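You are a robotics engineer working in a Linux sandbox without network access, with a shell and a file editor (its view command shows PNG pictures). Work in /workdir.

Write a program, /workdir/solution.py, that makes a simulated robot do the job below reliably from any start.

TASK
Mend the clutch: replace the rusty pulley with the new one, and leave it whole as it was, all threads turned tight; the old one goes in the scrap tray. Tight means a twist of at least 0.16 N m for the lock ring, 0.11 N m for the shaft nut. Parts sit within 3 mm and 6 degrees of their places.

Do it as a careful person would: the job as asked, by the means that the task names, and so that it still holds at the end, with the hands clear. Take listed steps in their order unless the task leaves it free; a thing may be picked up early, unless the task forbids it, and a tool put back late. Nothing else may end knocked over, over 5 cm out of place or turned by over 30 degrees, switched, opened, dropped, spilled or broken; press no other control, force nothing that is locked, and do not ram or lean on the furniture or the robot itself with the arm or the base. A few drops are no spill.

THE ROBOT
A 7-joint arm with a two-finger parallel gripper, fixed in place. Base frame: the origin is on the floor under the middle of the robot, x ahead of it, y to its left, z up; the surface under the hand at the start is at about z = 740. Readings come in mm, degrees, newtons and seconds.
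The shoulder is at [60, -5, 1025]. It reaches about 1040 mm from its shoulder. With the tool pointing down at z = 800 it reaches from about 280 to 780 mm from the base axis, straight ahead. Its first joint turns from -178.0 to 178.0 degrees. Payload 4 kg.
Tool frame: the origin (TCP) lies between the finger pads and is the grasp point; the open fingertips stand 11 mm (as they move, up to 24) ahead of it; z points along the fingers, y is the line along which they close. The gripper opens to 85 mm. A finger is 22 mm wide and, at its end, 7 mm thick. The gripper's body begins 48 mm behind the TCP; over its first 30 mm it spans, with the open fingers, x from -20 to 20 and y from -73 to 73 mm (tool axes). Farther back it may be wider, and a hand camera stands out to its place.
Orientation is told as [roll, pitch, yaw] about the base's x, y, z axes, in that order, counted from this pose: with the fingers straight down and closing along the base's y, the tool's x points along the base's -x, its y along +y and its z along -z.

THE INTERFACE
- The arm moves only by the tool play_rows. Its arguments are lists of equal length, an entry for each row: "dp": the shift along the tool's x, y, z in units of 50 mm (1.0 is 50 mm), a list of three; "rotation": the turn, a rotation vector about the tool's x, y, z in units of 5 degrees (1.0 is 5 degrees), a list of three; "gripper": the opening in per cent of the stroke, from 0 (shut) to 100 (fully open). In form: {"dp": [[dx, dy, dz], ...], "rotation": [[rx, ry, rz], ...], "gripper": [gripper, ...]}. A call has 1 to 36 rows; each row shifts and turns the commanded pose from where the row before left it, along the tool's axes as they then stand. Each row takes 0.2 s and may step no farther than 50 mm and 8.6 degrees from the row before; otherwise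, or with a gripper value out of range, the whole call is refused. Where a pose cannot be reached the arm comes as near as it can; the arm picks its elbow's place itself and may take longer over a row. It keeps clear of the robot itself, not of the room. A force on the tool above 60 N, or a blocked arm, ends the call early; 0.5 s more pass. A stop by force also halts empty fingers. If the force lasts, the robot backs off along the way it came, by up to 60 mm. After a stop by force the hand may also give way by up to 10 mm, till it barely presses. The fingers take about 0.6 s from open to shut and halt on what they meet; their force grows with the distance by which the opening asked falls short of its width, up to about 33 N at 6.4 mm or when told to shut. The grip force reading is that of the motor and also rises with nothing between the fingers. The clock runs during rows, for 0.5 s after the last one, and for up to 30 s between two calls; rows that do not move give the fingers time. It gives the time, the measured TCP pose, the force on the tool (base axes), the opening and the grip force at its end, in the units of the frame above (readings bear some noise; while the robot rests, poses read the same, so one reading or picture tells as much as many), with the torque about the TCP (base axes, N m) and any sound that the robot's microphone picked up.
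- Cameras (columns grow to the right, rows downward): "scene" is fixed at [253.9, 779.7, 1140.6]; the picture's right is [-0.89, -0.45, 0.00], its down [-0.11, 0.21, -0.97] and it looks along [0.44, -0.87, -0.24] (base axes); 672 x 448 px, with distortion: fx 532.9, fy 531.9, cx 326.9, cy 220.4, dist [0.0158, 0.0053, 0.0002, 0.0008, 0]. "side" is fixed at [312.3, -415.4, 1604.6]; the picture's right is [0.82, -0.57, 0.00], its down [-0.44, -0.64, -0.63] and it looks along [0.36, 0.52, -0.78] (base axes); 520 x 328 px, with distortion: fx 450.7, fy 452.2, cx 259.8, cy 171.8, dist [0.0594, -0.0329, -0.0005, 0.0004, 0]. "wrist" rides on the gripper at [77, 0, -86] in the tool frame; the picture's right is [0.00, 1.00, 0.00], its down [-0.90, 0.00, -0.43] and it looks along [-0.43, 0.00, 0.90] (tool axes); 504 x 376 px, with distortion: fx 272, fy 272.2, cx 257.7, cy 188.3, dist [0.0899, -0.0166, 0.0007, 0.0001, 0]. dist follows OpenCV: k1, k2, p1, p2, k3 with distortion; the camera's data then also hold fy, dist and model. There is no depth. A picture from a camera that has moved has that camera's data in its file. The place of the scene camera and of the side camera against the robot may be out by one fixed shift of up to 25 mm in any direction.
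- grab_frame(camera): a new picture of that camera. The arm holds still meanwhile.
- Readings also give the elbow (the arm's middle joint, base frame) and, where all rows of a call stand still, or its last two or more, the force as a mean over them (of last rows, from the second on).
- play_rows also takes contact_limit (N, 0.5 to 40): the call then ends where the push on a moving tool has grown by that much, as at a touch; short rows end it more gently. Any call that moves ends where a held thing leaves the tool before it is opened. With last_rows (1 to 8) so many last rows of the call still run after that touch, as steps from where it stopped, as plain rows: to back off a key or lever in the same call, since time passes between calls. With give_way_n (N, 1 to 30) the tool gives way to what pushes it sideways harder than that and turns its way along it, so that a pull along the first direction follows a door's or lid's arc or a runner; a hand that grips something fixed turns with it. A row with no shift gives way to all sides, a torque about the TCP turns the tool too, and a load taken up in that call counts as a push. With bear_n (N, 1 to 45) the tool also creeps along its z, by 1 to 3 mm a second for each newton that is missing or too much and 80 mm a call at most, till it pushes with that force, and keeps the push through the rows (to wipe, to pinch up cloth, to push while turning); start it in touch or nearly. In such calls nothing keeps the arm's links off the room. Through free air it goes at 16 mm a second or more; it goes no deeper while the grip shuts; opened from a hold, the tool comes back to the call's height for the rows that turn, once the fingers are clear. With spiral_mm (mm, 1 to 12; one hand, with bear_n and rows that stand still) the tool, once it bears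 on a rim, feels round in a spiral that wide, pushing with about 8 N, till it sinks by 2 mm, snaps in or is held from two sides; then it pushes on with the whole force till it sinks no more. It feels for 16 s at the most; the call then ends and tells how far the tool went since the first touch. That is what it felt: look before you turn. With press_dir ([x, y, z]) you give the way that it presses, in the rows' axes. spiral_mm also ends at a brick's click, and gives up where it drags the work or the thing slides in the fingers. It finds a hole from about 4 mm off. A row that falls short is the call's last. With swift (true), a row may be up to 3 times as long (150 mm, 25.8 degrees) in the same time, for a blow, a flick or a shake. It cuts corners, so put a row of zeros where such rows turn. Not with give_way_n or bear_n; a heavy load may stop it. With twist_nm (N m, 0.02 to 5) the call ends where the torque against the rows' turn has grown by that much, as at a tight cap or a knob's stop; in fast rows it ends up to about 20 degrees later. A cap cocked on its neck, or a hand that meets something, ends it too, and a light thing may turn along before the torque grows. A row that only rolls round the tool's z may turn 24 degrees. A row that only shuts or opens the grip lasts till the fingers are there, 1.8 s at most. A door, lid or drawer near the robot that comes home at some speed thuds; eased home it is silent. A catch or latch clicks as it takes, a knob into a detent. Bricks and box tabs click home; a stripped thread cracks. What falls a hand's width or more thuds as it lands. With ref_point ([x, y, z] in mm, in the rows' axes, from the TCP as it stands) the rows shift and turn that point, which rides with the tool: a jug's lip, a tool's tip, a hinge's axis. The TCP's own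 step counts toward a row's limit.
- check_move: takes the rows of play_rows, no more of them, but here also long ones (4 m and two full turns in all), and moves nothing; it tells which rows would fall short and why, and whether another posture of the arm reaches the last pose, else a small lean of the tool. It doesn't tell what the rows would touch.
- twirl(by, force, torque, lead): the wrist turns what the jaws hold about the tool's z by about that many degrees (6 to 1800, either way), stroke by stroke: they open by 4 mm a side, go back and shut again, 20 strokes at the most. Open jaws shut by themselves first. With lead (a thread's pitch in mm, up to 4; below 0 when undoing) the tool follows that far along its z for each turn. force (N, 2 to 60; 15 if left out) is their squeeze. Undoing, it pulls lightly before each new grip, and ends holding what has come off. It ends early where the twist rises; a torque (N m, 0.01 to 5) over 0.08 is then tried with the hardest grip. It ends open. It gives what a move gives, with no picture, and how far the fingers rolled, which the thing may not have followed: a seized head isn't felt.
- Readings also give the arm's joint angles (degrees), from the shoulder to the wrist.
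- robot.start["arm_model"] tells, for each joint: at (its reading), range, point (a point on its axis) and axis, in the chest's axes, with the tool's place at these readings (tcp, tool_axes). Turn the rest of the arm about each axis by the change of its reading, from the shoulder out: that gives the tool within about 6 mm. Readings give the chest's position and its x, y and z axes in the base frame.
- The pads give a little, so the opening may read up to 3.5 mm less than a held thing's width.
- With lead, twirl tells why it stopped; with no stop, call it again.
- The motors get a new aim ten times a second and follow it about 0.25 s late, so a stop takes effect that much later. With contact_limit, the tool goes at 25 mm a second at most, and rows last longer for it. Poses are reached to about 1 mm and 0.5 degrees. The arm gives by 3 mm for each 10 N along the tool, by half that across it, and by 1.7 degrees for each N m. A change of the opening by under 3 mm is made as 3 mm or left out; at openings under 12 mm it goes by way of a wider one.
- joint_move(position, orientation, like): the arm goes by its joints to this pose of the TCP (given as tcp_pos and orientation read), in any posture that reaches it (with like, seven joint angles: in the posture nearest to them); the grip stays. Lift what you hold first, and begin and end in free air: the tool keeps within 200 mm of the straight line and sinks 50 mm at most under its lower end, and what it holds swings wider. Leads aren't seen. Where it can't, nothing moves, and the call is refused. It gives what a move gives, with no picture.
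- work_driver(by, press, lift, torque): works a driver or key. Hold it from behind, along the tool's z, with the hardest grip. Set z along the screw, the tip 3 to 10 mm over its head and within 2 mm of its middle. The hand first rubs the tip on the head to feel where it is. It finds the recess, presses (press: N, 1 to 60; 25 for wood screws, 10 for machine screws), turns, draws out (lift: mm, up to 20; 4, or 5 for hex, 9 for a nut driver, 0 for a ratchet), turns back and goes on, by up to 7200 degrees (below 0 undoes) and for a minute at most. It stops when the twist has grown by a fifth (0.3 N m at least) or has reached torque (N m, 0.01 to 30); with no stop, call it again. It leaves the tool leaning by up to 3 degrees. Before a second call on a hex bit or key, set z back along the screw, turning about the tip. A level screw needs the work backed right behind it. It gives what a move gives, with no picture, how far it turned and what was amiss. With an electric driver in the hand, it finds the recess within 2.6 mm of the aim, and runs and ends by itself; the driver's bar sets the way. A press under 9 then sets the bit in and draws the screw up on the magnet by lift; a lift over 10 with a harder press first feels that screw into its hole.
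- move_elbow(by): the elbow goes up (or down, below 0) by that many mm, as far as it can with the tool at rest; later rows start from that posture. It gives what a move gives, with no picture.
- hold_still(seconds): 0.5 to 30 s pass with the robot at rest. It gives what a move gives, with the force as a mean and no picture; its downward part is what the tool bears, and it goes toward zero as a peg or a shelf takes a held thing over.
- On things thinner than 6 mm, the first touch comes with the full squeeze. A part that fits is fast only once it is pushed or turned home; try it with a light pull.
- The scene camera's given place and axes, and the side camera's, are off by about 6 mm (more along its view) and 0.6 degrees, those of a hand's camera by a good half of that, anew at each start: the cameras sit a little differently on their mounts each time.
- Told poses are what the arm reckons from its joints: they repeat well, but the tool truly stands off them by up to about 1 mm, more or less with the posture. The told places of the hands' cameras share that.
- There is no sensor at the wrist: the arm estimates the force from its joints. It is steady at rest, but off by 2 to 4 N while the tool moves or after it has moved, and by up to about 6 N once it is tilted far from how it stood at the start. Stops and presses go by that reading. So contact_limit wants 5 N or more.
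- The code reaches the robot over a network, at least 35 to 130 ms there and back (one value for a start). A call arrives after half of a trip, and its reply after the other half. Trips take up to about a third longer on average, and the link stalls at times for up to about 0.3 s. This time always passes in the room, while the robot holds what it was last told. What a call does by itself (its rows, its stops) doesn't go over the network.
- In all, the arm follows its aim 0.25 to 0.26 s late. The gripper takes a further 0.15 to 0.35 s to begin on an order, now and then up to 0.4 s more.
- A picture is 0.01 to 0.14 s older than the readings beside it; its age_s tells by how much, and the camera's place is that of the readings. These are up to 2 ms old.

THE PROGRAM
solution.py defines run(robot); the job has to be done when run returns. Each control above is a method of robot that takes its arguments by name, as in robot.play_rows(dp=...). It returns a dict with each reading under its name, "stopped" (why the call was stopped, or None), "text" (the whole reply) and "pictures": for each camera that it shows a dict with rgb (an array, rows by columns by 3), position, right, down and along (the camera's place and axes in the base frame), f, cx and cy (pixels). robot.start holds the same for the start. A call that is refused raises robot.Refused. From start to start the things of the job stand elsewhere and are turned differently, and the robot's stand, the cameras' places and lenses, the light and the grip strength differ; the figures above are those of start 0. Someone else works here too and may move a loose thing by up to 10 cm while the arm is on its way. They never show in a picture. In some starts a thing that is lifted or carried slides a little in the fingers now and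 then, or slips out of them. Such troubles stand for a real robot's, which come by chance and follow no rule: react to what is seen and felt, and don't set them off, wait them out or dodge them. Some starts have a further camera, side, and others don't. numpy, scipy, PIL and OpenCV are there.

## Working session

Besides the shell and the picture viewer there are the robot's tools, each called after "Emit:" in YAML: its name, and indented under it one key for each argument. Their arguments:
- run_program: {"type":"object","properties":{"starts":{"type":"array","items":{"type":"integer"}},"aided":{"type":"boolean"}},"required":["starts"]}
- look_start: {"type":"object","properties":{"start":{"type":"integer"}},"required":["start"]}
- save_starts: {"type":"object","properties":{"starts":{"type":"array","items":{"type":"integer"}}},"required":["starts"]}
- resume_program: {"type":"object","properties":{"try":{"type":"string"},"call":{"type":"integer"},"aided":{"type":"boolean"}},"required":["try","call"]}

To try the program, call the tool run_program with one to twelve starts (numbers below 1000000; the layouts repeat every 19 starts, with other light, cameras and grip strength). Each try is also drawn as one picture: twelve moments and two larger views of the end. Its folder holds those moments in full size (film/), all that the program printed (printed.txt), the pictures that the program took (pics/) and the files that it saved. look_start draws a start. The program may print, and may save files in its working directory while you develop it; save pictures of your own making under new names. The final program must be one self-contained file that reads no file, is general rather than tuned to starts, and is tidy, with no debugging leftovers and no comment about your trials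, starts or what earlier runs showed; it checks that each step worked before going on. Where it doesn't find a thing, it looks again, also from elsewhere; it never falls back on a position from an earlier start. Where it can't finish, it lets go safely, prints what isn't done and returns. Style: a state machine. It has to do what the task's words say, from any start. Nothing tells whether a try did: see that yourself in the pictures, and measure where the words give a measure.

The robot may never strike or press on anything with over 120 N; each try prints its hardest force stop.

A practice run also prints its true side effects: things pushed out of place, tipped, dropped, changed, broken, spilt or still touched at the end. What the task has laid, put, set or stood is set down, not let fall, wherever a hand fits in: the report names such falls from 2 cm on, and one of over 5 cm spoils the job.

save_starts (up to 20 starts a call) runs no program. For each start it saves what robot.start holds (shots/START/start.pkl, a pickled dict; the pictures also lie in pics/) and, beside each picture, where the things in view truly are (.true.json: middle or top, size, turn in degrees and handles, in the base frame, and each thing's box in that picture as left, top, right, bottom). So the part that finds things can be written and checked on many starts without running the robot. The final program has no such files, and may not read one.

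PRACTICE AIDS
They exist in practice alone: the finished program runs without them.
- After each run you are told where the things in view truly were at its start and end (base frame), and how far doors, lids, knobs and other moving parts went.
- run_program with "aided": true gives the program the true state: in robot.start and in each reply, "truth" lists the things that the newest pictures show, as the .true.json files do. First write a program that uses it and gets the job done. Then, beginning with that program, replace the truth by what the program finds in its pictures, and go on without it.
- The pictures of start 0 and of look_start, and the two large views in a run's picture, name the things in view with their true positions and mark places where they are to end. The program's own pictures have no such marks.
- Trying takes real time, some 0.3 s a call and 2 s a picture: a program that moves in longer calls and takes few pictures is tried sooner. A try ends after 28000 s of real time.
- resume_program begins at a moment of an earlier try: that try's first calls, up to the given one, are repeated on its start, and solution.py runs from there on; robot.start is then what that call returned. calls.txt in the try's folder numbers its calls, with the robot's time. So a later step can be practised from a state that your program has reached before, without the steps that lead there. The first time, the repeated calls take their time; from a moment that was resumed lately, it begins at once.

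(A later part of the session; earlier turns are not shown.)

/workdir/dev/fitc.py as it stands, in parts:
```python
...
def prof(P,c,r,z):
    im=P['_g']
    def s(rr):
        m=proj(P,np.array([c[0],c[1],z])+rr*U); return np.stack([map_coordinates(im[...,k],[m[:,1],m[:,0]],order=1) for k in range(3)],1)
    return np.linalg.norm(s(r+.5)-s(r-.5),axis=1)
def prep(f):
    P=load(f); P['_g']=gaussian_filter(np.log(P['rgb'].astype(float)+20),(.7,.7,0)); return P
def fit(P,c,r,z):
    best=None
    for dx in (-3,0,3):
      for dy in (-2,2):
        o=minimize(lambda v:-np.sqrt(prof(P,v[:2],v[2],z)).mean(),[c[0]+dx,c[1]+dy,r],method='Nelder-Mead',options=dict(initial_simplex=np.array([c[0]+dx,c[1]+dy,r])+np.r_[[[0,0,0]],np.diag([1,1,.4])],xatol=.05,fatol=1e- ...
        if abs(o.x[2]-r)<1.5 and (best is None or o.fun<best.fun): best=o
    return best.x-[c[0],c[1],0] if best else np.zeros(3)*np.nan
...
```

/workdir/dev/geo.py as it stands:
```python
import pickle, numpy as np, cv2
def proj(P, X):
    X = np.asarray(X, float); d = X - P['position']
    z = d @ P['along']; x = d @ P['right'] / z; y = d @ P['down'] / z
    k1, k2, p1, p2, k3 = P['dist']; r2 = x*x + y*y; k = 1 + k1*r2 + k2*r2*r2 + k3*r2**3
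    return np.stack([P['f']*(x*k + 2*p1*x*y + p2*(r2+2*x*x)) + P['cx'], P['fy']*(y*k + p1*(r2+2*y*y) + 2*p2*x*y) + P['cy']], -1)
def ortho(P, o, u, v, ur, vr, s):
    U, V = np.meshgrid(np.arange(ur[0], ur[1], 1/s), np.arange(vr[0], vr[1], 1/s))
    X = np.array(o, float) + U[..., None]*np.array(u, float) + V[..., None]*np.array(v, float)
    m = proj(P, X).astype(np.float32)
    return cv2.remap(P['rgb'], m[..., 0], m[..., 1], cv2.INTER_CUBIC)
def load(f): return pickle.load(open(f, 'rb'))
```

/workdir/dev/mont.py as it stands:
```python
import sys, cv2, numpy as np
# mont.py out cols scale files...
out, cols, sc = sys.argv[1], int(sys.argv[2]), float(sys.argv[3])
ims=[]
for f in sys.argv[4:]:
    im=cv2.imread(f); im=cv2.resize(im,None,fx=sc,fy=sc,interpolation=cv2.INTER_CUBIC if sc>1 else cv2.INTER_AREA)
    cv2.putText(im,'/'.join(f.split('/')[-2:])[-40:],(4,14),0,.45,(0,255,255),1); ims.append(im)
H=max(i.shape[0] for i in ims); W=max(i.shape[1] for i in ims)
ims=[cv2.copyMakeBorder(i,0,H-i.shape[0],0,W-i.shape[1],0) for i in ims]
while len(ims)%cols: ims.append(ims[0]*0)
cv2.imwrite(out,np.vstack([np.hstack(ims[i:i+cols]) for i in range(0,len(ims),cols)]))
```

View /tmp/m.png

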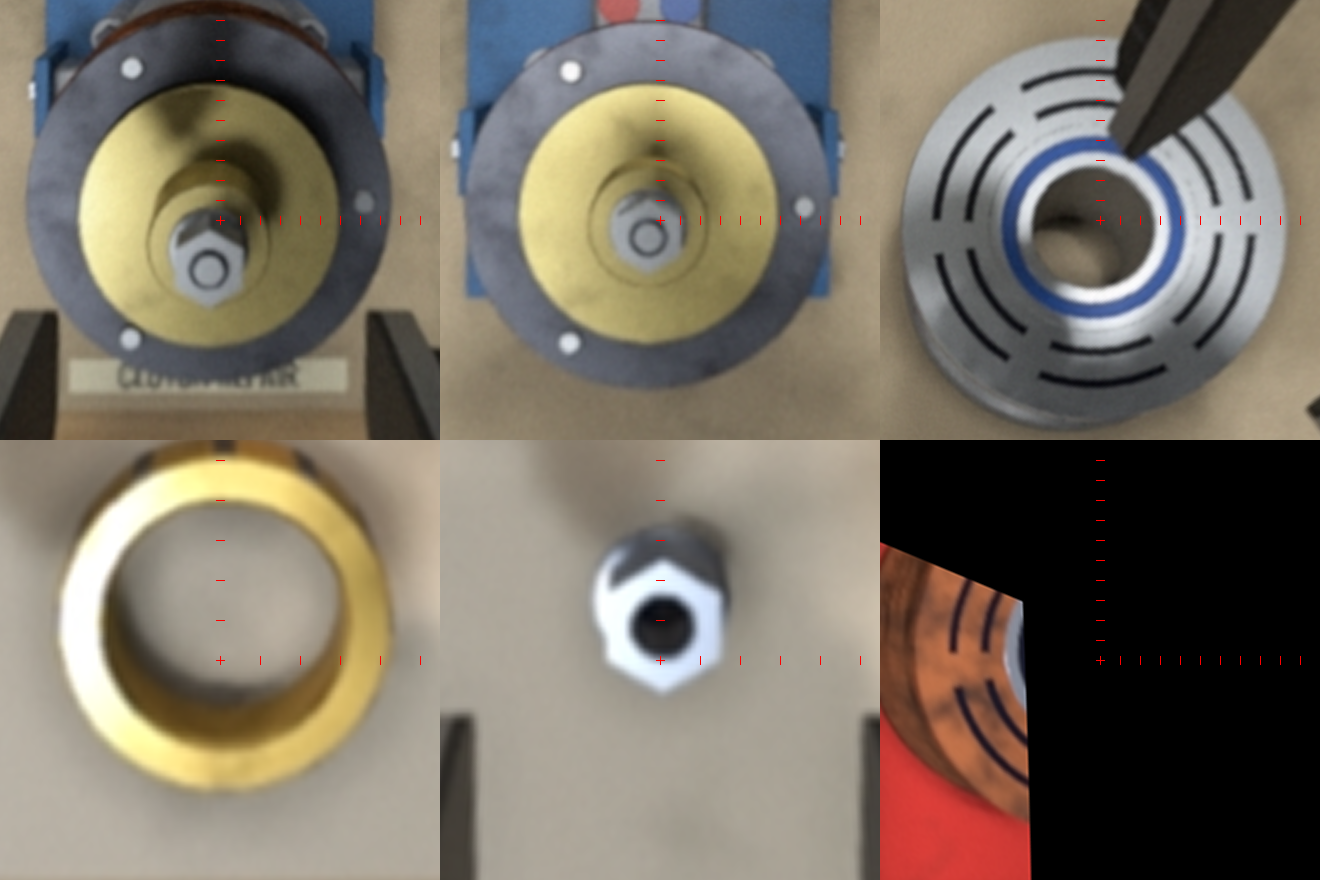

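```bash
cd /workdir/dev; cat > fit2.py <<'EOF'
from fitc import *
np.set_printoptions(precision=2,suppress=True,linewidth=200)
import sys
def job(n,name,circs):
    R=[]
    for s in (1,4,6,11,12,17):
        P=prep(f'../runs/032_start{s}/{n}.pkl'); c=[t for t in P['truth'] if t['name']==name][0]['centre']
        o=fit(P,c,*circs[0]); c2=np.array(c[:2])+o[:2]
        row=[o]
        for r,z in circs[1:]:
            v=minimize(lambda v:-np.sqrt(prof(P,v[:2],v[2],z)).mean(),[*c2,r],method='Nelder-Mead',options=dict(initial_simplex=np.array([*c2,r])+np.r_[[[0,0,0]],np.diag([.7,.7,.3])],xatol=.05,fatol=1e-3)).x
            row.append(v-[*c2,0])
        R.append(np.concatenate(row)); print(s,R[-1])
    print('mean',np.nanmean(R,0)); print('view', (P['position']-c)[:2]/(P['position']-c)[2])
job('c1','drive plate',[(32.5,890),(46,886),(14,907),(4,916)])
job('c0','drive plate',[(32.5,890),(46,886),(14,907),(4,916)])
job('n1','new pulley',[(22.5,775),(19,775),(15.3,775),(47.5,775),(38.5,775),(40.5,775),(30.5,775),(32.5,775)])
EOF
python3 fit2.py
```

```text
1 [nan nan nan nan nan 46. nan nan 14. nan nan  4.]
4 [-0.1   0.83 31.14  2.17  0.04 44.84  1.56  0.11 13.52  0.96  0.94  3.31]
6 [-1.86 -3.8  32.31  2.23  0.06 46.74  1.05  0.29 14.08  0.55  1.29  3.5 ]
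11 [ 2.8   1.46 31.71  2.12  0.19 45.75  1.11  0.01 13.73  0.91  0.75  3.43]
12 [-2.96  1.75 33.42  2.52  0.13 47.94  1.68  0.69 14.04  0.72  1.11  3.7 ]
17 [ 0.29  2.82 33.05  2.4   0.31 47.52  1.85 -0.35 13.2   0.35  0.66  3.66]
mean [-0.37  0.61 32.33  2.29  0.14 46.47  1.45  0.15 13.76  0.7   0.95  3.6 ]
view [0.49 0.  ]
1 [ 3.18 -2.8  33.91 -1.97  0.8  46.71  1.08  1.08 14.4   0.31 -0.03  4.63]
4 [-1.72  0.66 31.17  0.92 -0.26 45.21  0.6  -0.34 13.78  0.98 -0.01  4.32]
6 [-2.01 -4.29 32.13  0.83 -0.12 46.69  0.59 -0.53 13.89  0.68  0.26  4.33]
11 [ 2.09  1.48 31.55  0.77  0.02 45.87  0.61 -0.11 13.97  0.68 -0.16  4.31]
12 [-1.59  1.69 32.99  0.94 -0.1  47.69  0.88  1.08 14.01  0.51 -0.09  4.53]
17 [ 1.21  3.08 32.6   0.94  0.16 47.21  0.06 -0.05 14.12  0.52  0.78  3.56]
mean [ 0.19 -0.03 32.39  0.4   0.08 46.56  0.64  0.19 14.03  0.61  0.12  4.28]
view [0.23 0.  ]
1 [ 4.08 -1.7  22.22  0.14  0.17 18.61  1.65  2.11 16.21 -4.94  3.87 46.89 -3.26 -1.05 37.6   0.62  1.   41.79 -0.43  0.83 30.47  1.77  0.52 33.21]
4 [-1.98  0.01 21.46 -0.13  0.15 18.12 -0.02  0.2  14.3  -0.46  2.54 46.08  0.03 -0.17 37.94  0.41  1.01 37.05 -0.02 -0.1  30.33 -3.66  3.76 32.7 ]
6 [ 2.43  1.26 22.79 -0.1   0.15 18.94 -0.01  0.14 15.27  0.13  0.09 47.45  0.05 -0.02 38.02  0.12 -0.04 39.98  0.09 -0.02 30.02  0.09  0.03 31.96]
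11 [-2.52  4.11 22.15 -0.03  0.05 18.42 -0.01  0.05 14.8   0.06 -0.16 46.16  0.08 -0.18 38.93  0.07 -0.15 38.96  0.04 -0.1  31.14  0.01 -0.1  31.15]
12 [ 0.92 -0.7  23.28 -0.07  0.05 19.66  0.02  0.18 15.63  0.09  0.07 48.92  0.11 -0.08 39.24  0.01 -0.23 41.1   0.04 -0.1  30.92  0.02 -0.18 32.8 ]
17 [-1.76  1.76 22.76 -0.06  0.04 19.17 -0.05  0.05 15.14 -0.05 -0.28 47.74 -0.06 -0.04 38.29 -0.03 -0.17 40.19 -0.06 -0.05 30.25  0.02 -0.1  32.11]
mean [ 0.19  0.79 22.44 -0.04  0.1  18.82  0.26  0.45 15.23 -0.86  1.02 47.2  -0.51 -0.26 38.34  0.2   0.24 39.84 -0.06  0.08 30.52 -0.29  0.66 32.32]
view [-0.43  0.3 ]
```

```bash
cd /workdir/dev; python3 - <<'EOF'
from geo import *
np.set_printoptions(precision=3,suppress=True,linewidth=200)
for s in (1,4,6,11,12,17):
    P=load(f'../runs/032_start{s}/c1.pkl'); R=P['R']
    print(s,P['f'],P['fy'],P['cx'],P['cy'],P['dist'],R.T@(P['position']-P['tcp']),R.T@P['along'],R.T@P['right'],P['age_s'])
EOF
cd ../runs; python3 ../dev/mont.py /tmp/m.png 3 1 $(for s in 1 4 6 11 12 17; do echo 032_start$s/c1.png; done)
```

```text
1 272.0 272.2 257.7 188.3 [ 0.09  -0.017  0.001  0.     0.   ] [ 77.6     0.013 -86.7  ] [-0.43  -0.     0.903] [0. 1. 0.] 0.031
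4 272.0 272.2 257.7 188.3 [ 0.09  -0.017  0.001  0.     0.   ] [ 77.25    0.765 -86.735] [-0.429 -0.     0.903] [0.002 1.    0.001] 0.026
6 272.0 272.2 257.7 188.3 [ 0.09  -0.017  0.001  0.     0.   ] [ 75.951   0.149 -86.468] [-0.431  0.001  0.903] [-0.001  1.    -0.001] 0.03
11 272.0 272.2 257.7 188.3 [ 0.09  -0.017  0.001  0.     0.   ] [ 76.954  -1.166 -86.766] [-0.43   0.001  0.903] [ 0.     1.    -0.001] 0.096
12 272.0 272.2 257.7 188.3 [ 0.09  -0.017  0.001  0.     0.   ] [ 76.499  -1.098 -86.472] [-0.429 -0.001  0.903] [-0.001  1.     0.001] 0.025
17 272.0 272.2 257.7 188.3 [ 0.09  -0.017  0.001  0.     0.   ] [ 77.198  -0.783 -87.201] [-0.431 -0.001  0.903] [0.    1.    0.001] 0.018
```

View /tmp/m.png

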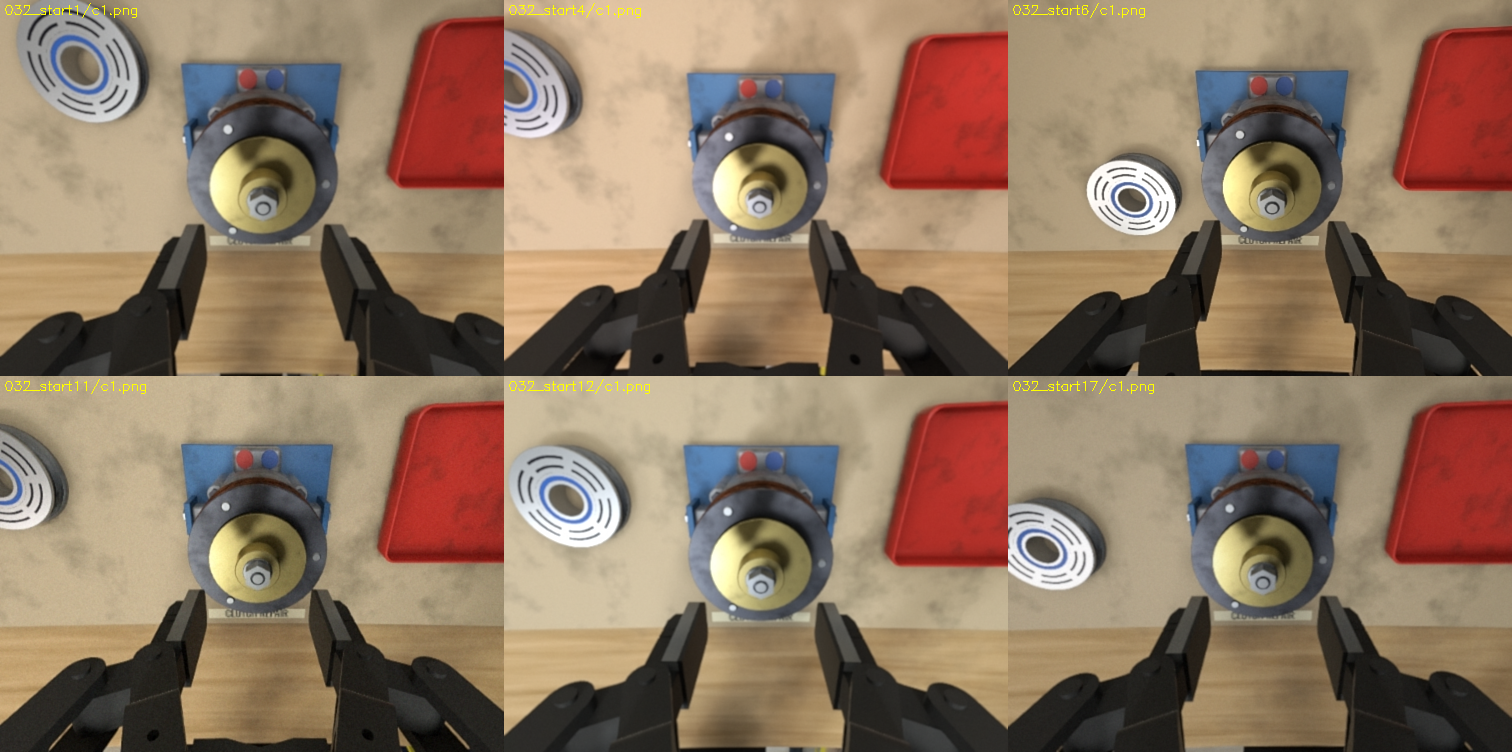

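```bash
mkdir -p /workdir/src; cd /workdir/src; cat > a_head.py <<'EOF'
"""Mend the compressor clutch: strip it, swap the pulley and build it up again.

Lengths are in mm and angles in degrees, in the base frame. The place of a
round part is the middle of its underside.
"""
import math
from dataclasses import dataclass

import cv2
import numpy as np
from scipy.spatial.transform import Rotation

UP = np.array([0.0, 0.0, 1.0])
LEVEL = np.eye(3)

# The robot.
FINGERS_DOWN = np.diag([-1.0, 1.0, -1.0])
SHOULDER = np.array([60.0, 0.0, 1025.0])
ARM_SPAN = 718.0          # shoulder to wrist, with the elbow still a little bent
HAND_LENGTH = 309.5       # wrist to TCP
STROKE = 85.0
TABLE = 740.0

# The clutch: heights above the seat of the pulley.
TABLE_TOP = -113.0
BOARD_TOP = -104.0
TRAY_FLOOR = -100.0
COIL_TOP = 16.0
SHAFT_TIP = 63.0
CLEAR = 122.0             # with the TCP this high, whatever it holds passes over the shaft

# The pulley, and how it rests askew on the nose of the compressor.
RIM = 47.7
THICK = 26.0
PERCH_HEIGHT = 29.7
PERCH_TILT = 19.0

# Round edges by which things are seen: (radius, height above the thing's place).
NUT_EDGES = ((4.0, 9.0), (7.4, 9.0), (9.0, 1.0))
RING_EDGES = ((15.0, 9.0), (20.7, 9.0))
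PLATE_EDGES = ((47.1, 4.0), (31.9, 12.7), (14.0, 27.0))
PULLEY_EDGES = tuple((radius, THICK) for radius in (15.2, 18.9, 22.6, 47.4))


class Setback(Exception):
    """A step did not work."""


@dataclass(eq=False)
class Part:
    name: str
    edges: tuple
    seat: float               # height of its place on the clutch
    height: float
    width: float              # opening of the jaws that hold it
    depth: float              # TCP above its place when it is held
    aside: float = 0.0        # its axis from the TCP, along the tool's y
    pitch: float = 0.0
    turns: float = 0.0        # from the start of its thread to its seat
    tight: float = 0.0        # the twist that it has to hold, in N m
    place: np.ndarray = None  # where it lies; None while it is on the clutch
    yaw: float = 180.0        # of the hand that laid it there


def sin(angle):
    return math.sin(math.radians(angle))


def cos(angle):
    return math.cos(math.radians(angle))


def heading(angle):
    return np.array([cos(angle), sin(angle), 0.0])


def turn(axis, angle):
    return Rotation.from_rotvec(np.asarray(axis) * math.radians(angle)).as_matrix()


def bearing(point):
    """The direction in which a point lies from the shoulder."""
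    return math.degrees(math.atan2(point[1] - SHOULDER[1], point[0] - SHOULDER[0]))


def apart(a, b):
    return float(np.linalg.norm((a - b)[:2]))


def upright(yaw):
    return turn(UP, yaw) @ FINGERS_DOWN


def lean(direction, angle):
    """The turn that swings the fingertips of an upright hand toward a direction."""
    return turn(heading(direction - 90), angle)


def lean_to_reach(point):
    """The least outward lean with which the hand gets to a point."""
    for angle in range(30):
        swing = lean(bearing(point), angle)
        if np.linalg.norm(point + swing @ UP * HAND_LENGTH - SHOULDER) <= ARM_SPAN:
            break
    return swing


def tip_ahead(width):
    """How far the fingertips stand ahead of the TCP at an opening."""
    return 24.0 - 53.6 * (1 - math.sqrt(1 - ((width / 2 - 5.2) / 57) ** 2))

EOF
cat > b_vision.py <<'EOF'

# ---------------------------------------------------------------- seeing

def plan_view(picture, image, middle, half, pixel, frame=LEVEL):
    """A square of a plane, redrawn as if seen from straight above, and what of it is in view."""
    ticks = np.arange(-half, half + 1) * pixel
    x, y = np.meshgrid(ticks, ticks)
    rays = middle - picture["position"] + x[..., None] * frame[:, 0] + y[..., None] * frame[:, 1]
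    far = np.maximum(rays @ picture["along"], 1.0)
    u, v = rays @ picture["right"] / far, rays @ picture["down"] / far
    k1, k2, p1, p2, k3 = picture.get("dist", [0.0] * 5)
    r2 = np.minimum(u * u + v * v, 3.0)
    radial = 1 + r2 * (k1 + r2 * (k2 + r2 * k3))
    column = picture["cx"] + picture["f"] * (u * radial + 2 * p1 * u * v + p2 * (r2 + 2 * u * u))
    row = picture["cy"] + picture.get("fy", picture["f"]) * (v * radial + p1 * (r2 + 2 * v * v) + 2 * p2 * u * v)
    seen = (r2 < 3) & (column > 1) & (column < image.shape[1] - 2) & (row > 1) & (row < image.shape[0] - 2)
    view = cv2.remap(image, column.astype(np.float32), row.astype(np.float32), cv2.INTER_LINEAR,
                     borderMode=cv2.BORDER_REPLICATE)
    return view, seen


def edge_scores(picture, edges, middle, half, pixel, frame):
    """For each place round the middle, how well round edges there fit the picture (up to 1)."""
    blur = np.linalg.norm(middle - picture["position"]) / picture["f"]
    total = 0.0
    for radius, height in edges:
        spread = max(0.6 * pixel, 0.4 * blur)
        margin = int((radius + 3 * spread) / pixel) + 2
        view, seen = plan_view(picture, picture["log"], middle + height * frame[:, 2], half + margin, pixel, frame)
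        view = cv2.GaussianBlur(view, (0, 0), 0.7)
        gy, gx = np.gradient(view, pixel / max(blur, pixel), axis=(0, 1))
        xx, yy, xy = (gx * gx).mean(2), (gy * gy).mean(2), (gx * gy).mean(2)
        weight = seen / (xx + yy + 0.07 ** 2)
        y, x = np.mgrid[-margin:margin + 1, -margin:margin + 1] * pixel
        band = np.exp(-0.5 * ((np.hypot(x, y) - radius) / spread) ** 2)
        band /= band.sum()
        doubled = 2 * np.arctan2(y, x)
        score = (cv2.filter2D((xx - yy) * weight, -1, band * np.cos(doubled))
                 + cv2.filter2D(2 * xy * weight, -1, band * np.sin(doubled)))
        total = total + score[margin:-margin, margin:-margin]
    return total / len(edges)


def find_round(picture, edges, near, within, frame=LEVEL, allowed=None):
    """The best fitting place within a distance of a guess, in the guess's plane, and its score."""
    blur = np.linalg.norm(near - picture["position"]) / picture["f"]
    for pixel in (blur, 0.5 * blur):
        half = int(within / pixel) + 1
        scores = edge_scores(picture, edges, near, half, pixel, frame)
        y, x = np.mgrid[-half:half + 1, -half:half + 1] * pixel
        places = near + x[..., None] * frame[:, 0] + y[..., None] * frame[:, 1]
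        if allowed:
            scores = np.where(allowed(places), scores, 0.0)
        best = np.unravel_index(scores.argmax(), scores.shape)
        near, within = places[best], 2.5 * pixel
    return near, float(scores[best])


def find_in_depth(picture, edges, near, within, depth, frame=LEVEL):
    """Like find_round, but it also tries places nearer to the camera and farther from it."""
    ray = (near - picture["position"]) / np.linalg.norm(near - picture["position"])
    guesses = [near + ray * along for along in np.arange(-depth, depth + 0.1, 2.0)]
    near, _ = max((find_round(picture, edges, guess, within, frame) for guess in guesses), key=lambda fit: fit[1])
    guesses = [near + ray * along for along in np.arange(-1.5, 1.6, 0.5)]
    return max((find_round(picture, edges, guess, 1.0, frame) for guess in guesses), key=lambda fit: fit[1])


def find_tray(picture, near, within):
    """The middle of a red square of the tray's size, or None."""
    pixel = 2.0
    half = int((within + 110) / pixel)
    view, seen = plan_view(picture, picture["log"], near + 10 * UP, half, pixel)
    red = seen & (view[..., 0] - view[..., 1] > 0.62) & (view[..., 1] - view[..., 2] < 0.3)
    red = cv2.morphologyEx(red.astype(np.uint8), cv2.MORPH_OPEN, np.ones((3, 3), np.uint8))
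    best, best_fill = None, 0.85
    for outline in cv2.findContours(red, cv2.RETR_EXTERNAL, cv2.CHAIN_APPROX_SIMPLE)[0]:
        (x, y), sides, _ = cv2.minAreaRect(outline)
        if 135 < min(sides) * pixel and max(sides) * pixel < 180:
            fill = cv2.contourArea(cv2.convexHull(outline)) / (sides[0] * sides[1])
            if fill > best_fill:
                best, best_fill = near + pixel * np.array([x - half, y - half, 0.0]), fill
    return best


def prepared(picture, shift):
    """A picture with its camera's place put right, and its colours made fit for comparing."""
    log = np.log(picture["rgb"].astype(np.float32) + 20)
    return dict(picture, position=np.asarray(picture["position"]) + shift, log=cv2.GaussianBlur(log, (0, 0), 0.6))

EOF
cat > /tmp/tv.py <<'EOF'
import pickle,time
exec(open('/workdir/src/a_head.py').read()); exec(open('/workdir/src/b_vision.py').read())
np.set_printoptions(precision=1,suppress=True,linewidth=200)
def L(s,n,off=None):
    P=pickle.load(open(f'/workdir/runs/032_start{s}/{n}.pkl','rb')); return prepared(P,0 if off is None else P['R']@off)
def T(P,n): return np.array([t for t in P['truth'] if t['name']==n][0]['centre'])
for s in (1,2,4,6,10,11,12,14,15,17):
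    t0=time.time()
    P=L(s,'c1'); c=T(P,'drive plate'); c[2]=879.7
    a,sa=find_round(P,PLATE_EDGES,c,30); b,sb=find_in_depth(P,PLATE_EDGES,a,3,14); off=P['R'].T@(c-b)
    t1=time.time()-t0
    P=L(s,'s1'); w,sw=find_round(P,PLATE_EDGES,c+[30,50,0],300)
    w2,sw2=find_round(P,PLATE_EDGES,c+[30,50,0],300,allowed=lambda p:np.linalg.norm(p-c,axis=-1)>25)
    P=L(s,'c0',off); d,sd=find_in_depth(P,PLATE_EDGES,c,5,6)
    P=L(s,'n1',off); n=T(P,'new pulley'); n[2]=749; e,se=find_round(P,PULLEY_EDGES,n,60); f,sf=find_in_depth(P,PULLEY_EDGES,e,2,6)
    P=L(s,'t1',off); t=c+[20,-215,0]; t[2]=753; tr=find_tray(P,t,150)
    print(s,a-c,round(sa,2),b-c,round(sb,2),'| wide',w-c,round(sw,2),round(sw2,2),'| c0',d-c,round(sd,2),'| N',e-n,round(se,2),f-n,'| tray',None if tr is None else tr-t,round(t1,1))
EOF
python3 /tmp/tv.py
```

```text
1 [ 6.2 -2.4  0. ] 0.3 [ 6.5 -3.  10.6] 0.6 | wide [ 6.  -1.9  0. ] 0.31 0.13 | c0 [-0.8  0.4  0. ] 0.58 | N [ 0.3 -1.6  0. ] 0.7 [ 0.9 -2.  -0.9] | tray [-1.  1.  0.] 1.1
2 [-1.4  5.5  0. ] 0.6 [-2.8  5.6 -2.3] 0.65 | wide [-3.   5.2  0. ] 0.41 0.15 | c0 [-0.8  0.   0. ] 0.64 | N [-2.1  1.4  0. ] 0.76 [-2.   1.2 -0.5] | tray [-1.  1.  0.] 0.9
4 [2.4 2.4 0. ] 0.38 [-2.2  1.1 -6.4] 0.58 | wide [-2.9  0.9  0. ] 0.38 0.19 | c0 [-0.9 -0.4 -0.5] 0.53 | N [ 0.4 -0.7  0. ] 0.71 [ 0.7 -1.3 -1.4] | tray [-1.  1.  0.] 0.9
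6 [-0.7 -3.8  0. ] 0.64 [-0.5 -3.8  0.5] 0.64 | wide [-43.4  99.3   0. ] 0.5 0.5 | c0 [-1.3 -0.4 -0.5] 0.64 | N [-1.4  1.1  0. ] 0.76 [-1.4  1.1  0. ] | tray [-2. -1.  0.] 0.9
10 [ 0.  -1.4  0. ] 0.65 [ 0.2 -1.4  0.5] 0.65 | wide [-0.2 -2.1  0. ] 0.47 0.15 | c0 [-0.9 -0.4 -0.5] 0.65 | N [ 0.  -2.1  0. ] 0.71 [ 0.8 -2.6 -1.4] | tray [-1.  1.  0.] 0.9
11 [3.8 1.7 0. ] 0.5 [ 2.4  1.7 -3.2] 0.62 | wide [2.  1.9 0. ] 0.42 0.24 | c0 [-0.9 -0.4 -0.5] 0.62 | N [1.1 1.4 0. ] 0.74 [ 1.7  1.1 -0.9] | tray [-1.  1.  0.] 0.9
12 [-1.4  2.1  0. ] 0.4 [0.6 1.7 5. ] 0.59 | wide [ 13.8 126.5   0. ] 0.36 0.36 | c0 [-0.8  0.   0. ] 0.56 | N [1.4 1.7 0. ] 0.72 [ 1.5  1.5 -0.4] | tray [-1.9  0.7  0. ] 0.9
14 [0.3 2.8 0. ] 0.6 [0.8 2.8 0.9] 0.6 | wide [0.4 3.1 0. ] 0.49 0.15 | c0 [-0.5  0.  -0.5] 0.57 | N [ 1.1 -0.7  0. ] 0.77 [ 1.1 -0.7  0. ] | tray [-1.  2.  0.] 0.9
15 [5.5 0.3 0. ] 0.61 [ 5.1  0.4 -0.9] 0.62 | wide [4.8 0.2 0. ] 0.42 0.14 | c0 [-0.5  0.  -0.5] 0.61 | N [0. 0. 0.] 0.73 [ 0.6 -0.3 -0.9] | tray [-1.  1.  0.] 0.9
17 [1.7 3.1 0. ] 0.52 [2.8 3.1 3.2] 0.6 | wide [-18.6 156.1   0. ] 0.47 0.47 | c0 [-0.6  0.  -1. ] 0.57 | N [0.7 2.1 0. ] 0.7 [ 1.9  1.5 -2.3] | tray [0. 2. 0.] 0.9
```

```bash
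cd /workdir/src; python3 - <<'EOF'
s=open('a_head.py').read()
s=s.replace('''# Round edges by which things are seen: (radius, height above the thing's place).
NUT_EDGES = ((4.0, 9.0), (7.4, 9.0), (9.0, 1.0))
RING_EDGES = ((15.0, 9.0), (20.7, 9.0))
PLATE_EDGES = ((47.1, 4.0), (31.9, 12.7), (14.0, 27.0))
PULLEY_EDGES = tuple((radius, THICK) for radius in (15.2, 18.9, 22.6, 47.4))


class Setback(Exception):
    """A step did not work."""

''','''# Tints, as weights of the logarithms of red, green and blue.
YELLOW = np.array([0.5, 0.5, -1.0])
RED = np.array([1.0, -1.0, 0.0])


class Setback(Exception):
    """A step did not work."""


@dataclass(frozen=True)
class Looks:
    """How a round thing is known; circles are (radius, height above its place)."""
    edges: tuple              # the circles along which it shows an edge
    tints: tuple              # (circle, tint): together they come to at least
    least_tint: float
    least_score: float


NUT_LOOKS = Looks(((4.0, 9.0), (7.4, 9.0), (9.0, 1.0)), (((15.0, 0.0), YELLOW), ((5.5, 9.0), -YELLOW)), 0.12, 0.25)
RING_LOOKS = Looks(((15.0, 9.0), (20.7, 9.0)), (((18.0, 9.0), YELLOW),), 0.25, 0.25)
PLATE_LOOKS = Looks(((47.1, 4.0), (31.9, 12.7), (14.0, 27.0)),
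                    (((24.0, 12.7), YELLOW), ((41.0, 4.0), -YELLOW)), 0.3, 0.2)
PULLEY_EDGES = tuple((radius, THICK) for radius in (15.2, 18.9, 22.6, 47.4))
NEW_LOOKS = Looks(PULLEY_EDGES, (((20.7, THICK), -YELLOW), ((35.0, THICK), -RED)), 0.0, 0.3)
RUSTY_LOOKS = Looks(PULLEY_EDGES, (((35.0, THICK), RED), ((20.7, THICK), -RED)), 0.15, 0.25)

''').replace("    edges: tuple\n    seat","    looks: Looks\n    seat")
s=s.replace("    yaw: float = 180.0        # of the hand that laid it there\n","    yaw: float = 180.0        # of the hand that laid it there\n    error: np.ndarray = None  # of the camera on seeing it there, in the tool's axes\n")
open('a_head.py','w').write(s)
s=open('b_vision.py').read()
a=s.index('def edge_scores'); b=s.index('def find_tray')
s=s[:a]+'''def fit_scores(picture, looks, middle, half, pixel, frame):
    """For each place round the middle, how well a thing there fits the picture (up to 1)."""
    blur = np.linalg.norm(middle - picture["position"]) / picture["f"]
    spread = max(0.6 * pixel, 0.4 * blur)

    def survey(circle):
        radius, height = circle
        margin = int((radius + 3 * spread) / pixel) + 2
        view, seen = plan_view(picture, middle + height * frame[:, 2], half + margin, pixel, frame)
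        y, x = np.mgrid[-margin:margin + 1, -margin:margin + 1] * pixel
        band = np.exp(-0.5 * ((np.hypot(x, y) - radius) / spread) ** 2)
        return view, seen, band / band.sum(), 2 * np.arctan2(y, x)

    def along(field, band):
        margin = len(band) // 2
        return cv2.filter2D(field, -1, band)[margin:-margin, margin:-margin]

    edge = tint = 0.0
    for circle in looks.edges:
        view, seen, band, doubled = survey(circle)
        gy, gx = np.gradient(cv2.GaussianBlur(view, (0, 0), 0.7), pixel / blur, axis=(0, 1))
        xx, yy, xy = (gx * gx).mean(2), (gy * gy).mean(2), (gx * gy).mean(2)
        weight = seen / (xx + yy + 0.07 ** 2)
        edge += along((xx - yy) * weight, band * np.cos(doubled)) + along(2 * xy * weight, band * np.sin(doubled))
    for circle, weights in looks.tints:
        view, _, band, _ = survey(circle)
        tint += along(view @ weights, band)
    return edge / len(looks.edges) * (tint >= looks.least_tint)


def find_round(picture, looks, near, within, frame=LEVEL):
    """The best fitting place within a distance of a guess, in the guess's plane, and its score."""
    blur = np.linalg.norm(near - picture["position"]) / picture["f"]
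    for pixel in (blur, 0.5 * blur):
        half = int(within / pixel) + 1
        scores = fit_scores(picture, looks, near, half, pixel, frame)
        row, column = np.unravel_index(scores.argmax(), scores.shape)
        near = near + pixel * ((column - half) * frame[:, 0] + (row - half) * frame[:, 1])
        within = 2.5 * pixel
    return near, float(scores.max())


def find_in_depth(picture, looks, near, within, depth, frame=LEVEL):
    """Like find_round, but it also tries places nearer to the camera and farther from it."""
    ray = (near - picture["position"]) / np.linalg.norm(near - picture["position"])
    for steps, within in ((np.arange(-depth, depth + 0.1, 2.0), within), (np.arange(-1.5, 1.6, 0.5), 1.0)):
        near, score = max((find_round(picture, looks, near + ray * step, within, frame) for step in steps),
                          key=lambda fit: fit[1])
    return near, score


'''+s[b:]
s=s.replace("def plan_view(picture, image, middle,","def plan_view(picture, middle,").replace('plan_view(picture, picture["log"], near','plan_view(picture, near')
s=s.replace('''    ticks = np.arange(-half''','''    image = picture["log"]
    ticks = np.arange(-half''')
open('b_vision.py','w').write(s)
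s=open('/tmp/tv.py').read().replace('PLATE_EDGES','PLATE_LOOKS').replace('PULLEY_EDGES','NEW_LOOKS')
s=s.replace("    w2,sw2=find_round(P,PLATE_LOOKS,c+[30,50,0],300,allowed=lambda p:np.linalg.norm(p-c,axis=-1)>25)\n","    w2,sw2=find_round(P,PLATE_LOOKS,c+[0,300,0],250)\n")
s+='''
for f,n,lk in (('027_start0/b0','lock ring',RING_LOOKS),('027_start0/b0','shaft nut',NUT_LOOKS),('030_start0/b0','shaft nut',NUT_LOOKS),('027_start0/b1','shaft nut',NUT_LOOKS),('030_start0/b1','shaft nut',NUT_LOOKS),('027_start0/b1','lock ring',RING_LOOKS),('030_start0/a0','drive plate',PLATE_LOOKS),('026_start0/b0','new pulley',NEW_LOOKS)):
    P=prepared(pickle.load(open(f'/workdir/runs/{f}.pkl','rb')),0)
    t=[t for t in P['truth'] if t['name']==n]
    if not t: continue
    c=np.array(t[0]['centre']); c[2]=t[0]['foot_top_z'][0]
    a,sa=find_round(P,lk,c,120); print(f,n,a-c,round(sa,2))
'''
open('/tmp/tv.py','w').write(s)
EOF
python3 /tmp/tv.py
```

```text
1 [ 5.2 -2.1  0. ] 0.28 [ 6.4 -3.  10.6] 0.6 | wide [-273.4 -253.4    0. ] -0.0 0.0 | c0 [-0.8  0.4  0. ] 0.58 | N [ 0.3 -1.6  0. ] 0.7 [ 0.9 -2.  -0.9] | tray [-1.  1.  0.] 1.4
2 [-1.4  5.5  0. ] 0.6 [-2.8  5.6 -2.3] 0.65 | wide [-274.4 -254.4    0. ] -0.0 0.0 | c0 [-0.8  0.   0. ] 0.64 | N [-2.1  1.4  0. ] 0.76 [-2.   1.2 -0.5] | tray [-1.  1.  0.] 1.2
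4 [2.4 2.4 0. ] 0.38 [-2.2  1.1 -6.4] 0.58 | wide [-273.5 -253.5    0. ] 0.0 0.0 | c0 [-0.9 -0.4 -0.5] 0.53 | N [ 0.4 -0.7  0. ] 0.71 [ 0.7 -1.3 -1.4] | tray [-1.  1.  0.] 1.2
6 [-0.7 -3.8  0. ] 0.64 [-0.5 -3.8  0.5] 0.64 | wide [-273.6 -253.6    0. ] -0.0 0.0 | c0 [-1.3 -0.4 -0.5] 0.64 | N [-1.4  1.1  0. ] 0.76 [-1.4  1.1  0. ] | tray [-2. -1.  0.] 1.2
10 [ 0.  -1.4  0. ] 0.65 [ 0.2 -1.4  0.5] 0.65 | wide [-273.6 -253.6    0. ] 0.0 0.0 | c0 [-0.9 -0.4 -0.5] 0.65 | N [ 0.  -2.1  0. ] 0.71 [ 0.8 -2.6 -1.4] | tray [-1.  1.  0.] 1.2
11 [3.8 1.7 0. ] 0.5 [ 2.4  1.7 -3.2] 0.62 | wide [-274.1 -254.1    0. ] 0.0 0.0 | c0 [-0.9 -0.4 -0.5] 0.62 | N [1.1 1.4 0. ] 0.74 [ 1.7  1.1 -0.9] | tray [-1.  1.  0.] 1.2
12 [-1.4  2.1  0. ] 0.4 [0.6 1.7 5. ] 0.59 | wide [-273.9 -253.9    0. ] -0.0 0.0 | c0 [-0.8  0.   0. ] 0.56 | N [1.4 1.7 0. ] 0.72 [ 1.5  1.5 -0.4] | tray [-1.9  0.7  0. ] 1.2
14 [0.3 2.8 0. ] 0.6 [0.8 2.8 0.9] 0.6 | wide [-2.4  3.1  0. ] 0.31 -0.0 | c0 [-0.5  0.  -0.5] 0.57 | N [ 1.1 -0.7  0. ] 0.77 [ 1.1 -0.7  0. ] | tray [-1.  2.  0.] 1.2
15 [5.5 0.3 0. ] 0.61 [ 5.1  0.4 -0.9] 0.62 | wide [-274.2 -254.2    0. ] 0.0 -0.0 | c0 [-0.5  0.  -0.5] 0.61 | N [0. 0. 0.] 0.73 [ 0.6 -0.3 -0.9] | tray [-1.  1.  0.] 1.2
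17 [1.7 3.1 0. ] 0.52 [2.8 3.1 3.2] 0.6 | wide [-273.8 -253.8    0. ] 0.0 0.0 | c0 [-0.6  0.  -1. ] 0.57 | N [0.7 2.1 0. ] 0.7 [ 1.9  1.5 -2.3] | tray [0. 2. 0.] 1.2
027_start0/b0 lock ring [ 4.9 -0.6  0. ] 0.73
027_start0/b0 shaft nut [ 4.5 -0.3  0. ] 0.52
030_start0/b0 shaft nut [ 4.4 -0.3  0. ] 0.68
027_start0/b1 shaft nut [113.5 -54.5   0. ] 0.3
030_start0/b1 shaft nut [4. 0. 0.] 0.47
027_start0/b1 lock ring [ 4.5 -0.8  0. ] 0.52
030_start0/a0 drive plate [ 4.3 -0.3  0. ] 0.46
026_start0/b0 new pulley [ 3.  -2.2  0. ] 0.52
```

```bash
cd /workdir/src; python3 - <<'EOF'
s=open('b_vision.py').read()
s=s.replace('''def find_round(picture, looks, near, within, frame=LEVEL):''','''def find_round(picture, looks, near, within, frame=LEVEL, allowed=None):''')
s=s.replace('''        scores = fit_scores(picture, looks, near, half, pixel, frame)
        row, column = np.unravel_index(scores.argmax(), scores.shape)
        near = near + pixel * ((column - half) * frame[:, 0] + (row - half) * frame[:, 1])
        within = 2.5 * pixel
''','''        places = grid(near, half, pixel, frame)
        scores = fit_scores(picture, looks, near, half, pixel, frame) * (allowed(places) if allowed else 1)
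        near, within = places[np.unravel_index(scores.argmax(), scores.shape)], 2.5 * pixel
''')
s=s.replace('''def plan_view(''','''def grid(middle, half, pixel, frame=LEVEL):
    y, x = np.mgrid[-half:half + 1, -half:half + 1] * pixel
    return middle + x[..., None] * frame[:, 0] + y[..., None] * frame[:, 1]


def plan_view(''')
s=s.replace('''    ticks = np.arange(-half, half + 1) * pixel
    x, y = np.meshgrid(ticks, ticks)
    rays = middle - picture["position"] + x[..., None] * frame[:, 0] + y[..., None] * frame[:, 1]
''','''    rays = grid(middle, half, pixel, frame) - picture["position"]
''')
s=s.replace('''def prepared(''','''def is_bare(picture, spot, half):
    """Whether a square of the table is in view and of one tint all over."""
    view, seen = plan_view(picture, spot, int(half / 2), 2.0)
    tints = cv2.GaussianBlur(view, (0, 0), 1.5) @ np.stack([YELLOW, RED], 1)
    return bool(seen.all() and np.abs(tints - np.median(tints, axis=(0, 1))).max() < 0.17)


def prepared(''')
open('b_vision.py','w').write(s)
s=open('a_head.py').read()
s=s.replace("    aside: float = 0.0 ","    shelf: float = 0.0        # height at which the open fingertips land on it or beside it\n    aside: float = 0.0 ")
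s=s.replace("from dataclasses import dataclass","from dataclasses import dataclass, field").replace("error: np.ndarray = None  # of the camera on seeing it there, in the tool's axes","error: np.ndarray = field(default_factory=lambda: np.zeros(3))  # of the camera on it, in tool axes")
s=s.replace("COIL_TOP = 16.0\n","COIL_TOP = 16.0\n").replace("TABLE = 740.0\n","TABLE = 740.0\nHOVER = 50.0              # the hand looks at a thing from this far over its grip\n")
open('a_head.py','w').write(s)
EOF
cat > c_arm.py <<'EOF'

# ---------------------------------------------------------------- moving

class Arm:
    """Moves the hand through poses and keeps the latest readings."""

    def __init__(self, robot):
        self.robot = robot
        self.note(robot.start)
        self.aim = self.pos, self.rot
        self.opening = min(self.width, STROKE)
        self.camera_shift = np.zeros(3)

    def note(self, reply):
        self.reply = reply
        self.pos = np.array(reply["tcp_pos"], float)
        self.rot = Rotation.from_euler("xyz", reply["orientation"], degrees=True).as_matrix() @ FINGERS_DOWN
        self.width = reply["gripper_width"]
        self.stopped = reply["stopped"] or ""

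    @property
    def yaw(self):
        return math.degrees(math.atan2(-self.rot[1, 0], -self.rot[0, 0])) % 360

    def look(self):
        picture = self.robot.grab_frame(camera="wrist")["pictures"]["wrist"]
        #D D.keep(picture, self)
        return prepared(picture, self.rot @ self.camera_shift)

    def follow(self, poses, openings=None, step=25.0, swing=8.0, rest=0, **options):
        """Runs through poses (position, axes); tells whether it got to the last one unstopped."""
        pos, rot = self.aim
        rows = []
        for (goal, goal_rot), opening in zip(poses, openings or [self.opening] * len(poses)):
            twist = Rotation.from_matrix(rot.T @ goal_rot).as_rotvec()
            count = max(1, math.ceil(max(np.linalg.norm(goal - pos) / step, np.degrees(np.linalg.norm(twist)) / swing)))
            for i in range(count):
                axes = rot @ Rotation.from_rotvec(twist * i / count).as_matrix()
                rows.append(((axes.T @ (goal - pos) / count / 50).tolist(), (np.degrees(twist) / count / 5).tolist(),
                             float(np.clip(100 * opening / STROKE, 0, 100))))
            pos, rot, self.opening = goal, goal_rot, opening
        rows += [([0, 0, 0], [0, 0, 0], rows[-1][2])] * rest
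        for first in range(0, len(rows), 36):
            shifts, turns, grips = (list(column) for column in zip(*rows[first:first + 36]))
            self.note(self.robot.play_rows(dp=shifts, rotation=turns, gripper=grips, **options))
            if self.stopped:
                #D print("   stop:", self.stopped[:110], self.pos)
                self.aim = self.pos, self.rot
                return False
        self.aim = pos, rot
        return True

    def move(self, *poses, opening=None, step=25.0):
        """Goes through free air, and takes up the drift between the aim and the readings."""
        openings = None if opening is None else [opening] * len(poses)
        for _ in range(2):
            if not self.follow(poses, openings, step, rest=1):
                raise Setback("the hand was stopped on its way")
            poses = poses[-1:]
            goal, goal_rot = poses[0]
            miss = Rotation.from_matrix(self.rot @ goal_rot.T).as_rotvec()
            if np.linalg.norm(self.pos - goal) < 4 and np.degrees(np.linalg.norm(miss)) < 2:
                self.aim = (goal + self.pos) / 2, Rotation.from_rotvec(miss / 2).as_matrix() @ goal_rot
                return
            self.aim = self.pos, self.rot
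        raise Setback("the hand does not get to its goal")

    def shift(self, by, **options):
        return self.follow([(self.aim[0] + by, self.aim[1])], **options)

    def roll(self, angle, **options):
        """Turns the upright hand, clockwise from above for a positive angle."""
        return self.follow([(self.aim[0], turn(UP, -angle) @ self.aim[1])], **options)

    def grip(self, opening):
        self.follow([self.aim], [opening], rest=2)

    def feel_down(self, lowest, limit=6.0):
        """Sinks till it twice meets something at the same height; tells whether it did."""
        pos, rot = self.aim
        touched = None
        for _ in range(5):
            if self.follow([(np.array([pos[0], pos[1], lowest]), rot)], step=2.0, contact_limit=limit):
                return False
            self.aim = np.array([pos[0], pos[1], self.pos[2]]), rot
            if touched is not None and touched - self.pos[2] < 0.8:
                break
            touched = self.pos[2]
        return True

    def feel_in(self, force, width):
        """Bears down and feels round for the hole."""
        self.follow([self.aim], rest=3, bear_n=force, spiral_mm=width)
        self.aim = self.pos, self.rot

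    def twirl(self, **options):
        self.note(self.robot.twirl(**options))
        self.aim = self.pos, self.rot
        self.opening = 0.0 if self.reply["gripper_force"] > 5 else self.width
        #D print("   twirl", options, self.pos, round(self.yaw), self.width, self.reply.get("fingers rolled"), self.stopped[:90])
        return abs(self.reply.get("fingers rolled") or 0.0)

    def unwind(self, pos, rot):
        """Goes to a pose by the joints, into the plain posture with the elbow up."""
        angles = Rotation.from_matrix(rot @ FINGERS_DOWN).as_euler("xyz", degrees=True)
        like = [bearing(pos), 40, 0, 65, 0, 75, (angles[2] - bearing(pos)) % 360 - 180]
        self.note(self.robot.joint_move(position=pos.tolist(), orientation=angles.tolist(), like=like))
        self.aim = self.pos, self.rot
        if self.stopped:
            raise Setback("the arm was stopped on its way")
        self.aim = pos, rot


class Hook:
    """Steers the hand from one side of the compressor by the tip of its lower finger.

    The tip stands `out` from the axis and `up` from the pulley's seat; the fingers
    point toward the heading `side`, downward by `slope`, and are `gap` apart.
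    """

    def __init__(self, arm, axis, **stance):
        self.arm, self.axis, self.stance = arm, axis, stance

    def pose(self, out, up, slope, side, gap):
        rot = lean(side, 90 - slope) @ upright(side + 90)
        return self.axis - out * heading(side) + up * UP - rot @ [0, gap / 2, tip_ahead(gap)], rot

    def to(self, rows, rest=0, grip=None, **stance):
        """Goes to a new stance; grip is an opening, None to keep it, or "gap" to follow the gap."""
        old, self.stance = self.stance, {**self.stance, **stance}
        steps = [{key: old[key] + (self.stance[key] - old[key]) * i / rows for key in old} for i in range(1, rows + 1)]
        openings = [step["gap"] if grip == "gap" else self.arm.opening if grip is None else grip for step in steps]
        self.arm.follow([self.pose(**step) for step in steps], openings, rest=rest)
        #D D.hook(self)

    @property
    def tip(self):
        """Where the tip is, as (out, up)."""
        arm = self.arm
        tip = arm.pos + arm.rot @ [0, arm.width / 2, tip_ahead(arm.width)] - self.axis
        return -tip @ heading(self.stance["side"]), tip[2]

    def at_rim(self, rows, away, height, tilt, bite, gap=THICK, **options):
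        """Goes to where the fingers reach `bite` over the near rim of a pulley that leans away."""
        reach, play = RIM - bite, (gap - THICK) / 2
        self.to(rows, out=reach * cos(tilt) + play * sin(tilt) - away,
                up=reach * sin(tilt) - play * cos(tilt) + height, slope=tilt, gap=gap, **options)

EOF
cat > d_job.py <<'EOF'

# ---------------------------------------------------------------- the job

class Job:
    """The states of the repair, and the skills that they share."""

    def __init__(self, robot):
        self.arm = Arm(robot)
        self.nut = Part("shaft nut", NUT_LOOKS, seat=54.0, height=9.0, width=14.1, depth=26.0,
                        pitch=1.25, turns=6.0, tight=0.11)
        self.plate = Part("drive plate", PLATE_LOOKS, seat=26.7, height=27.0, width=28.1, depth=38.0, shelf=12.7)
        self.ring = Part("lock ring", RING_LOOKS, seat=26.0, height=9.0, width=42.2, depth=24.0,
                         pitch=1.5, turns=3.0, tight=0.16)
        self.rusty = Part("rusty pulley", RUSTY_LOOKS, seat=0.0, height=THICK, width=37.2, depth=35.0, aside=29.3)
        self.new = Part("new pulley", NEW_LOOKS, seat=0.0, height=THICK, width=37.2, depth=35.0, aside=29.3)
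        self.axis = None          # the middle of the pulley's seat
        self.tray = None
        self.spots = {}           # where the parts wait
        self.held = None

    # ---- getting about

    @property
    def side(self):
        """The heading along which the arm can point the fingers level at the clutch."""
        return bearing(self.axis) + 65

    def gate(self, point):
        """Where the way to or from a point comes to the height that clears the clutch."""
        away = (point - self.axis) * [1, 1, 0]
        gate = self.axis + away * min(1.0, 150 / max(np.linalg.norm(away), 1.0))
        gate[2] = max(point[2], self.axis[2] + CLEAR)
        while np.linalg.norm(gate + HAND_LENGTH * UP - SHOULDER) > ARM_SPAN + 5 and gate[2] < point[2] + 300:
            gate -= 5 * heading(bearing(gate))
        return gate

    def travel(self, pos, rot, opening=None):
        arm = self.arm
        way = [(pos, rot)]
        if apart(arm.pos, pos) > 25:
            way = [(self.gate(arm.pos), upright(arm.yaw)), (self.gate(pos), upright(yaw_of(rot)))] + way
        arm.move(*way, opening=opening)
        self.check_held()

    def check_held(self):
        if self.held and abs(self.arm.width - self.held.width) > 3:
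            raise Setback(f"the {self.held.name} is not in the hand")

    def overview(self, point, height):
        """A picture of a place on the table from above."""
        self.travel(point + [-0.14 * height, 0, height], lean(0, 12) @ upright(180), STROKE)
        return self.arm.look()

    # ---- loose parts

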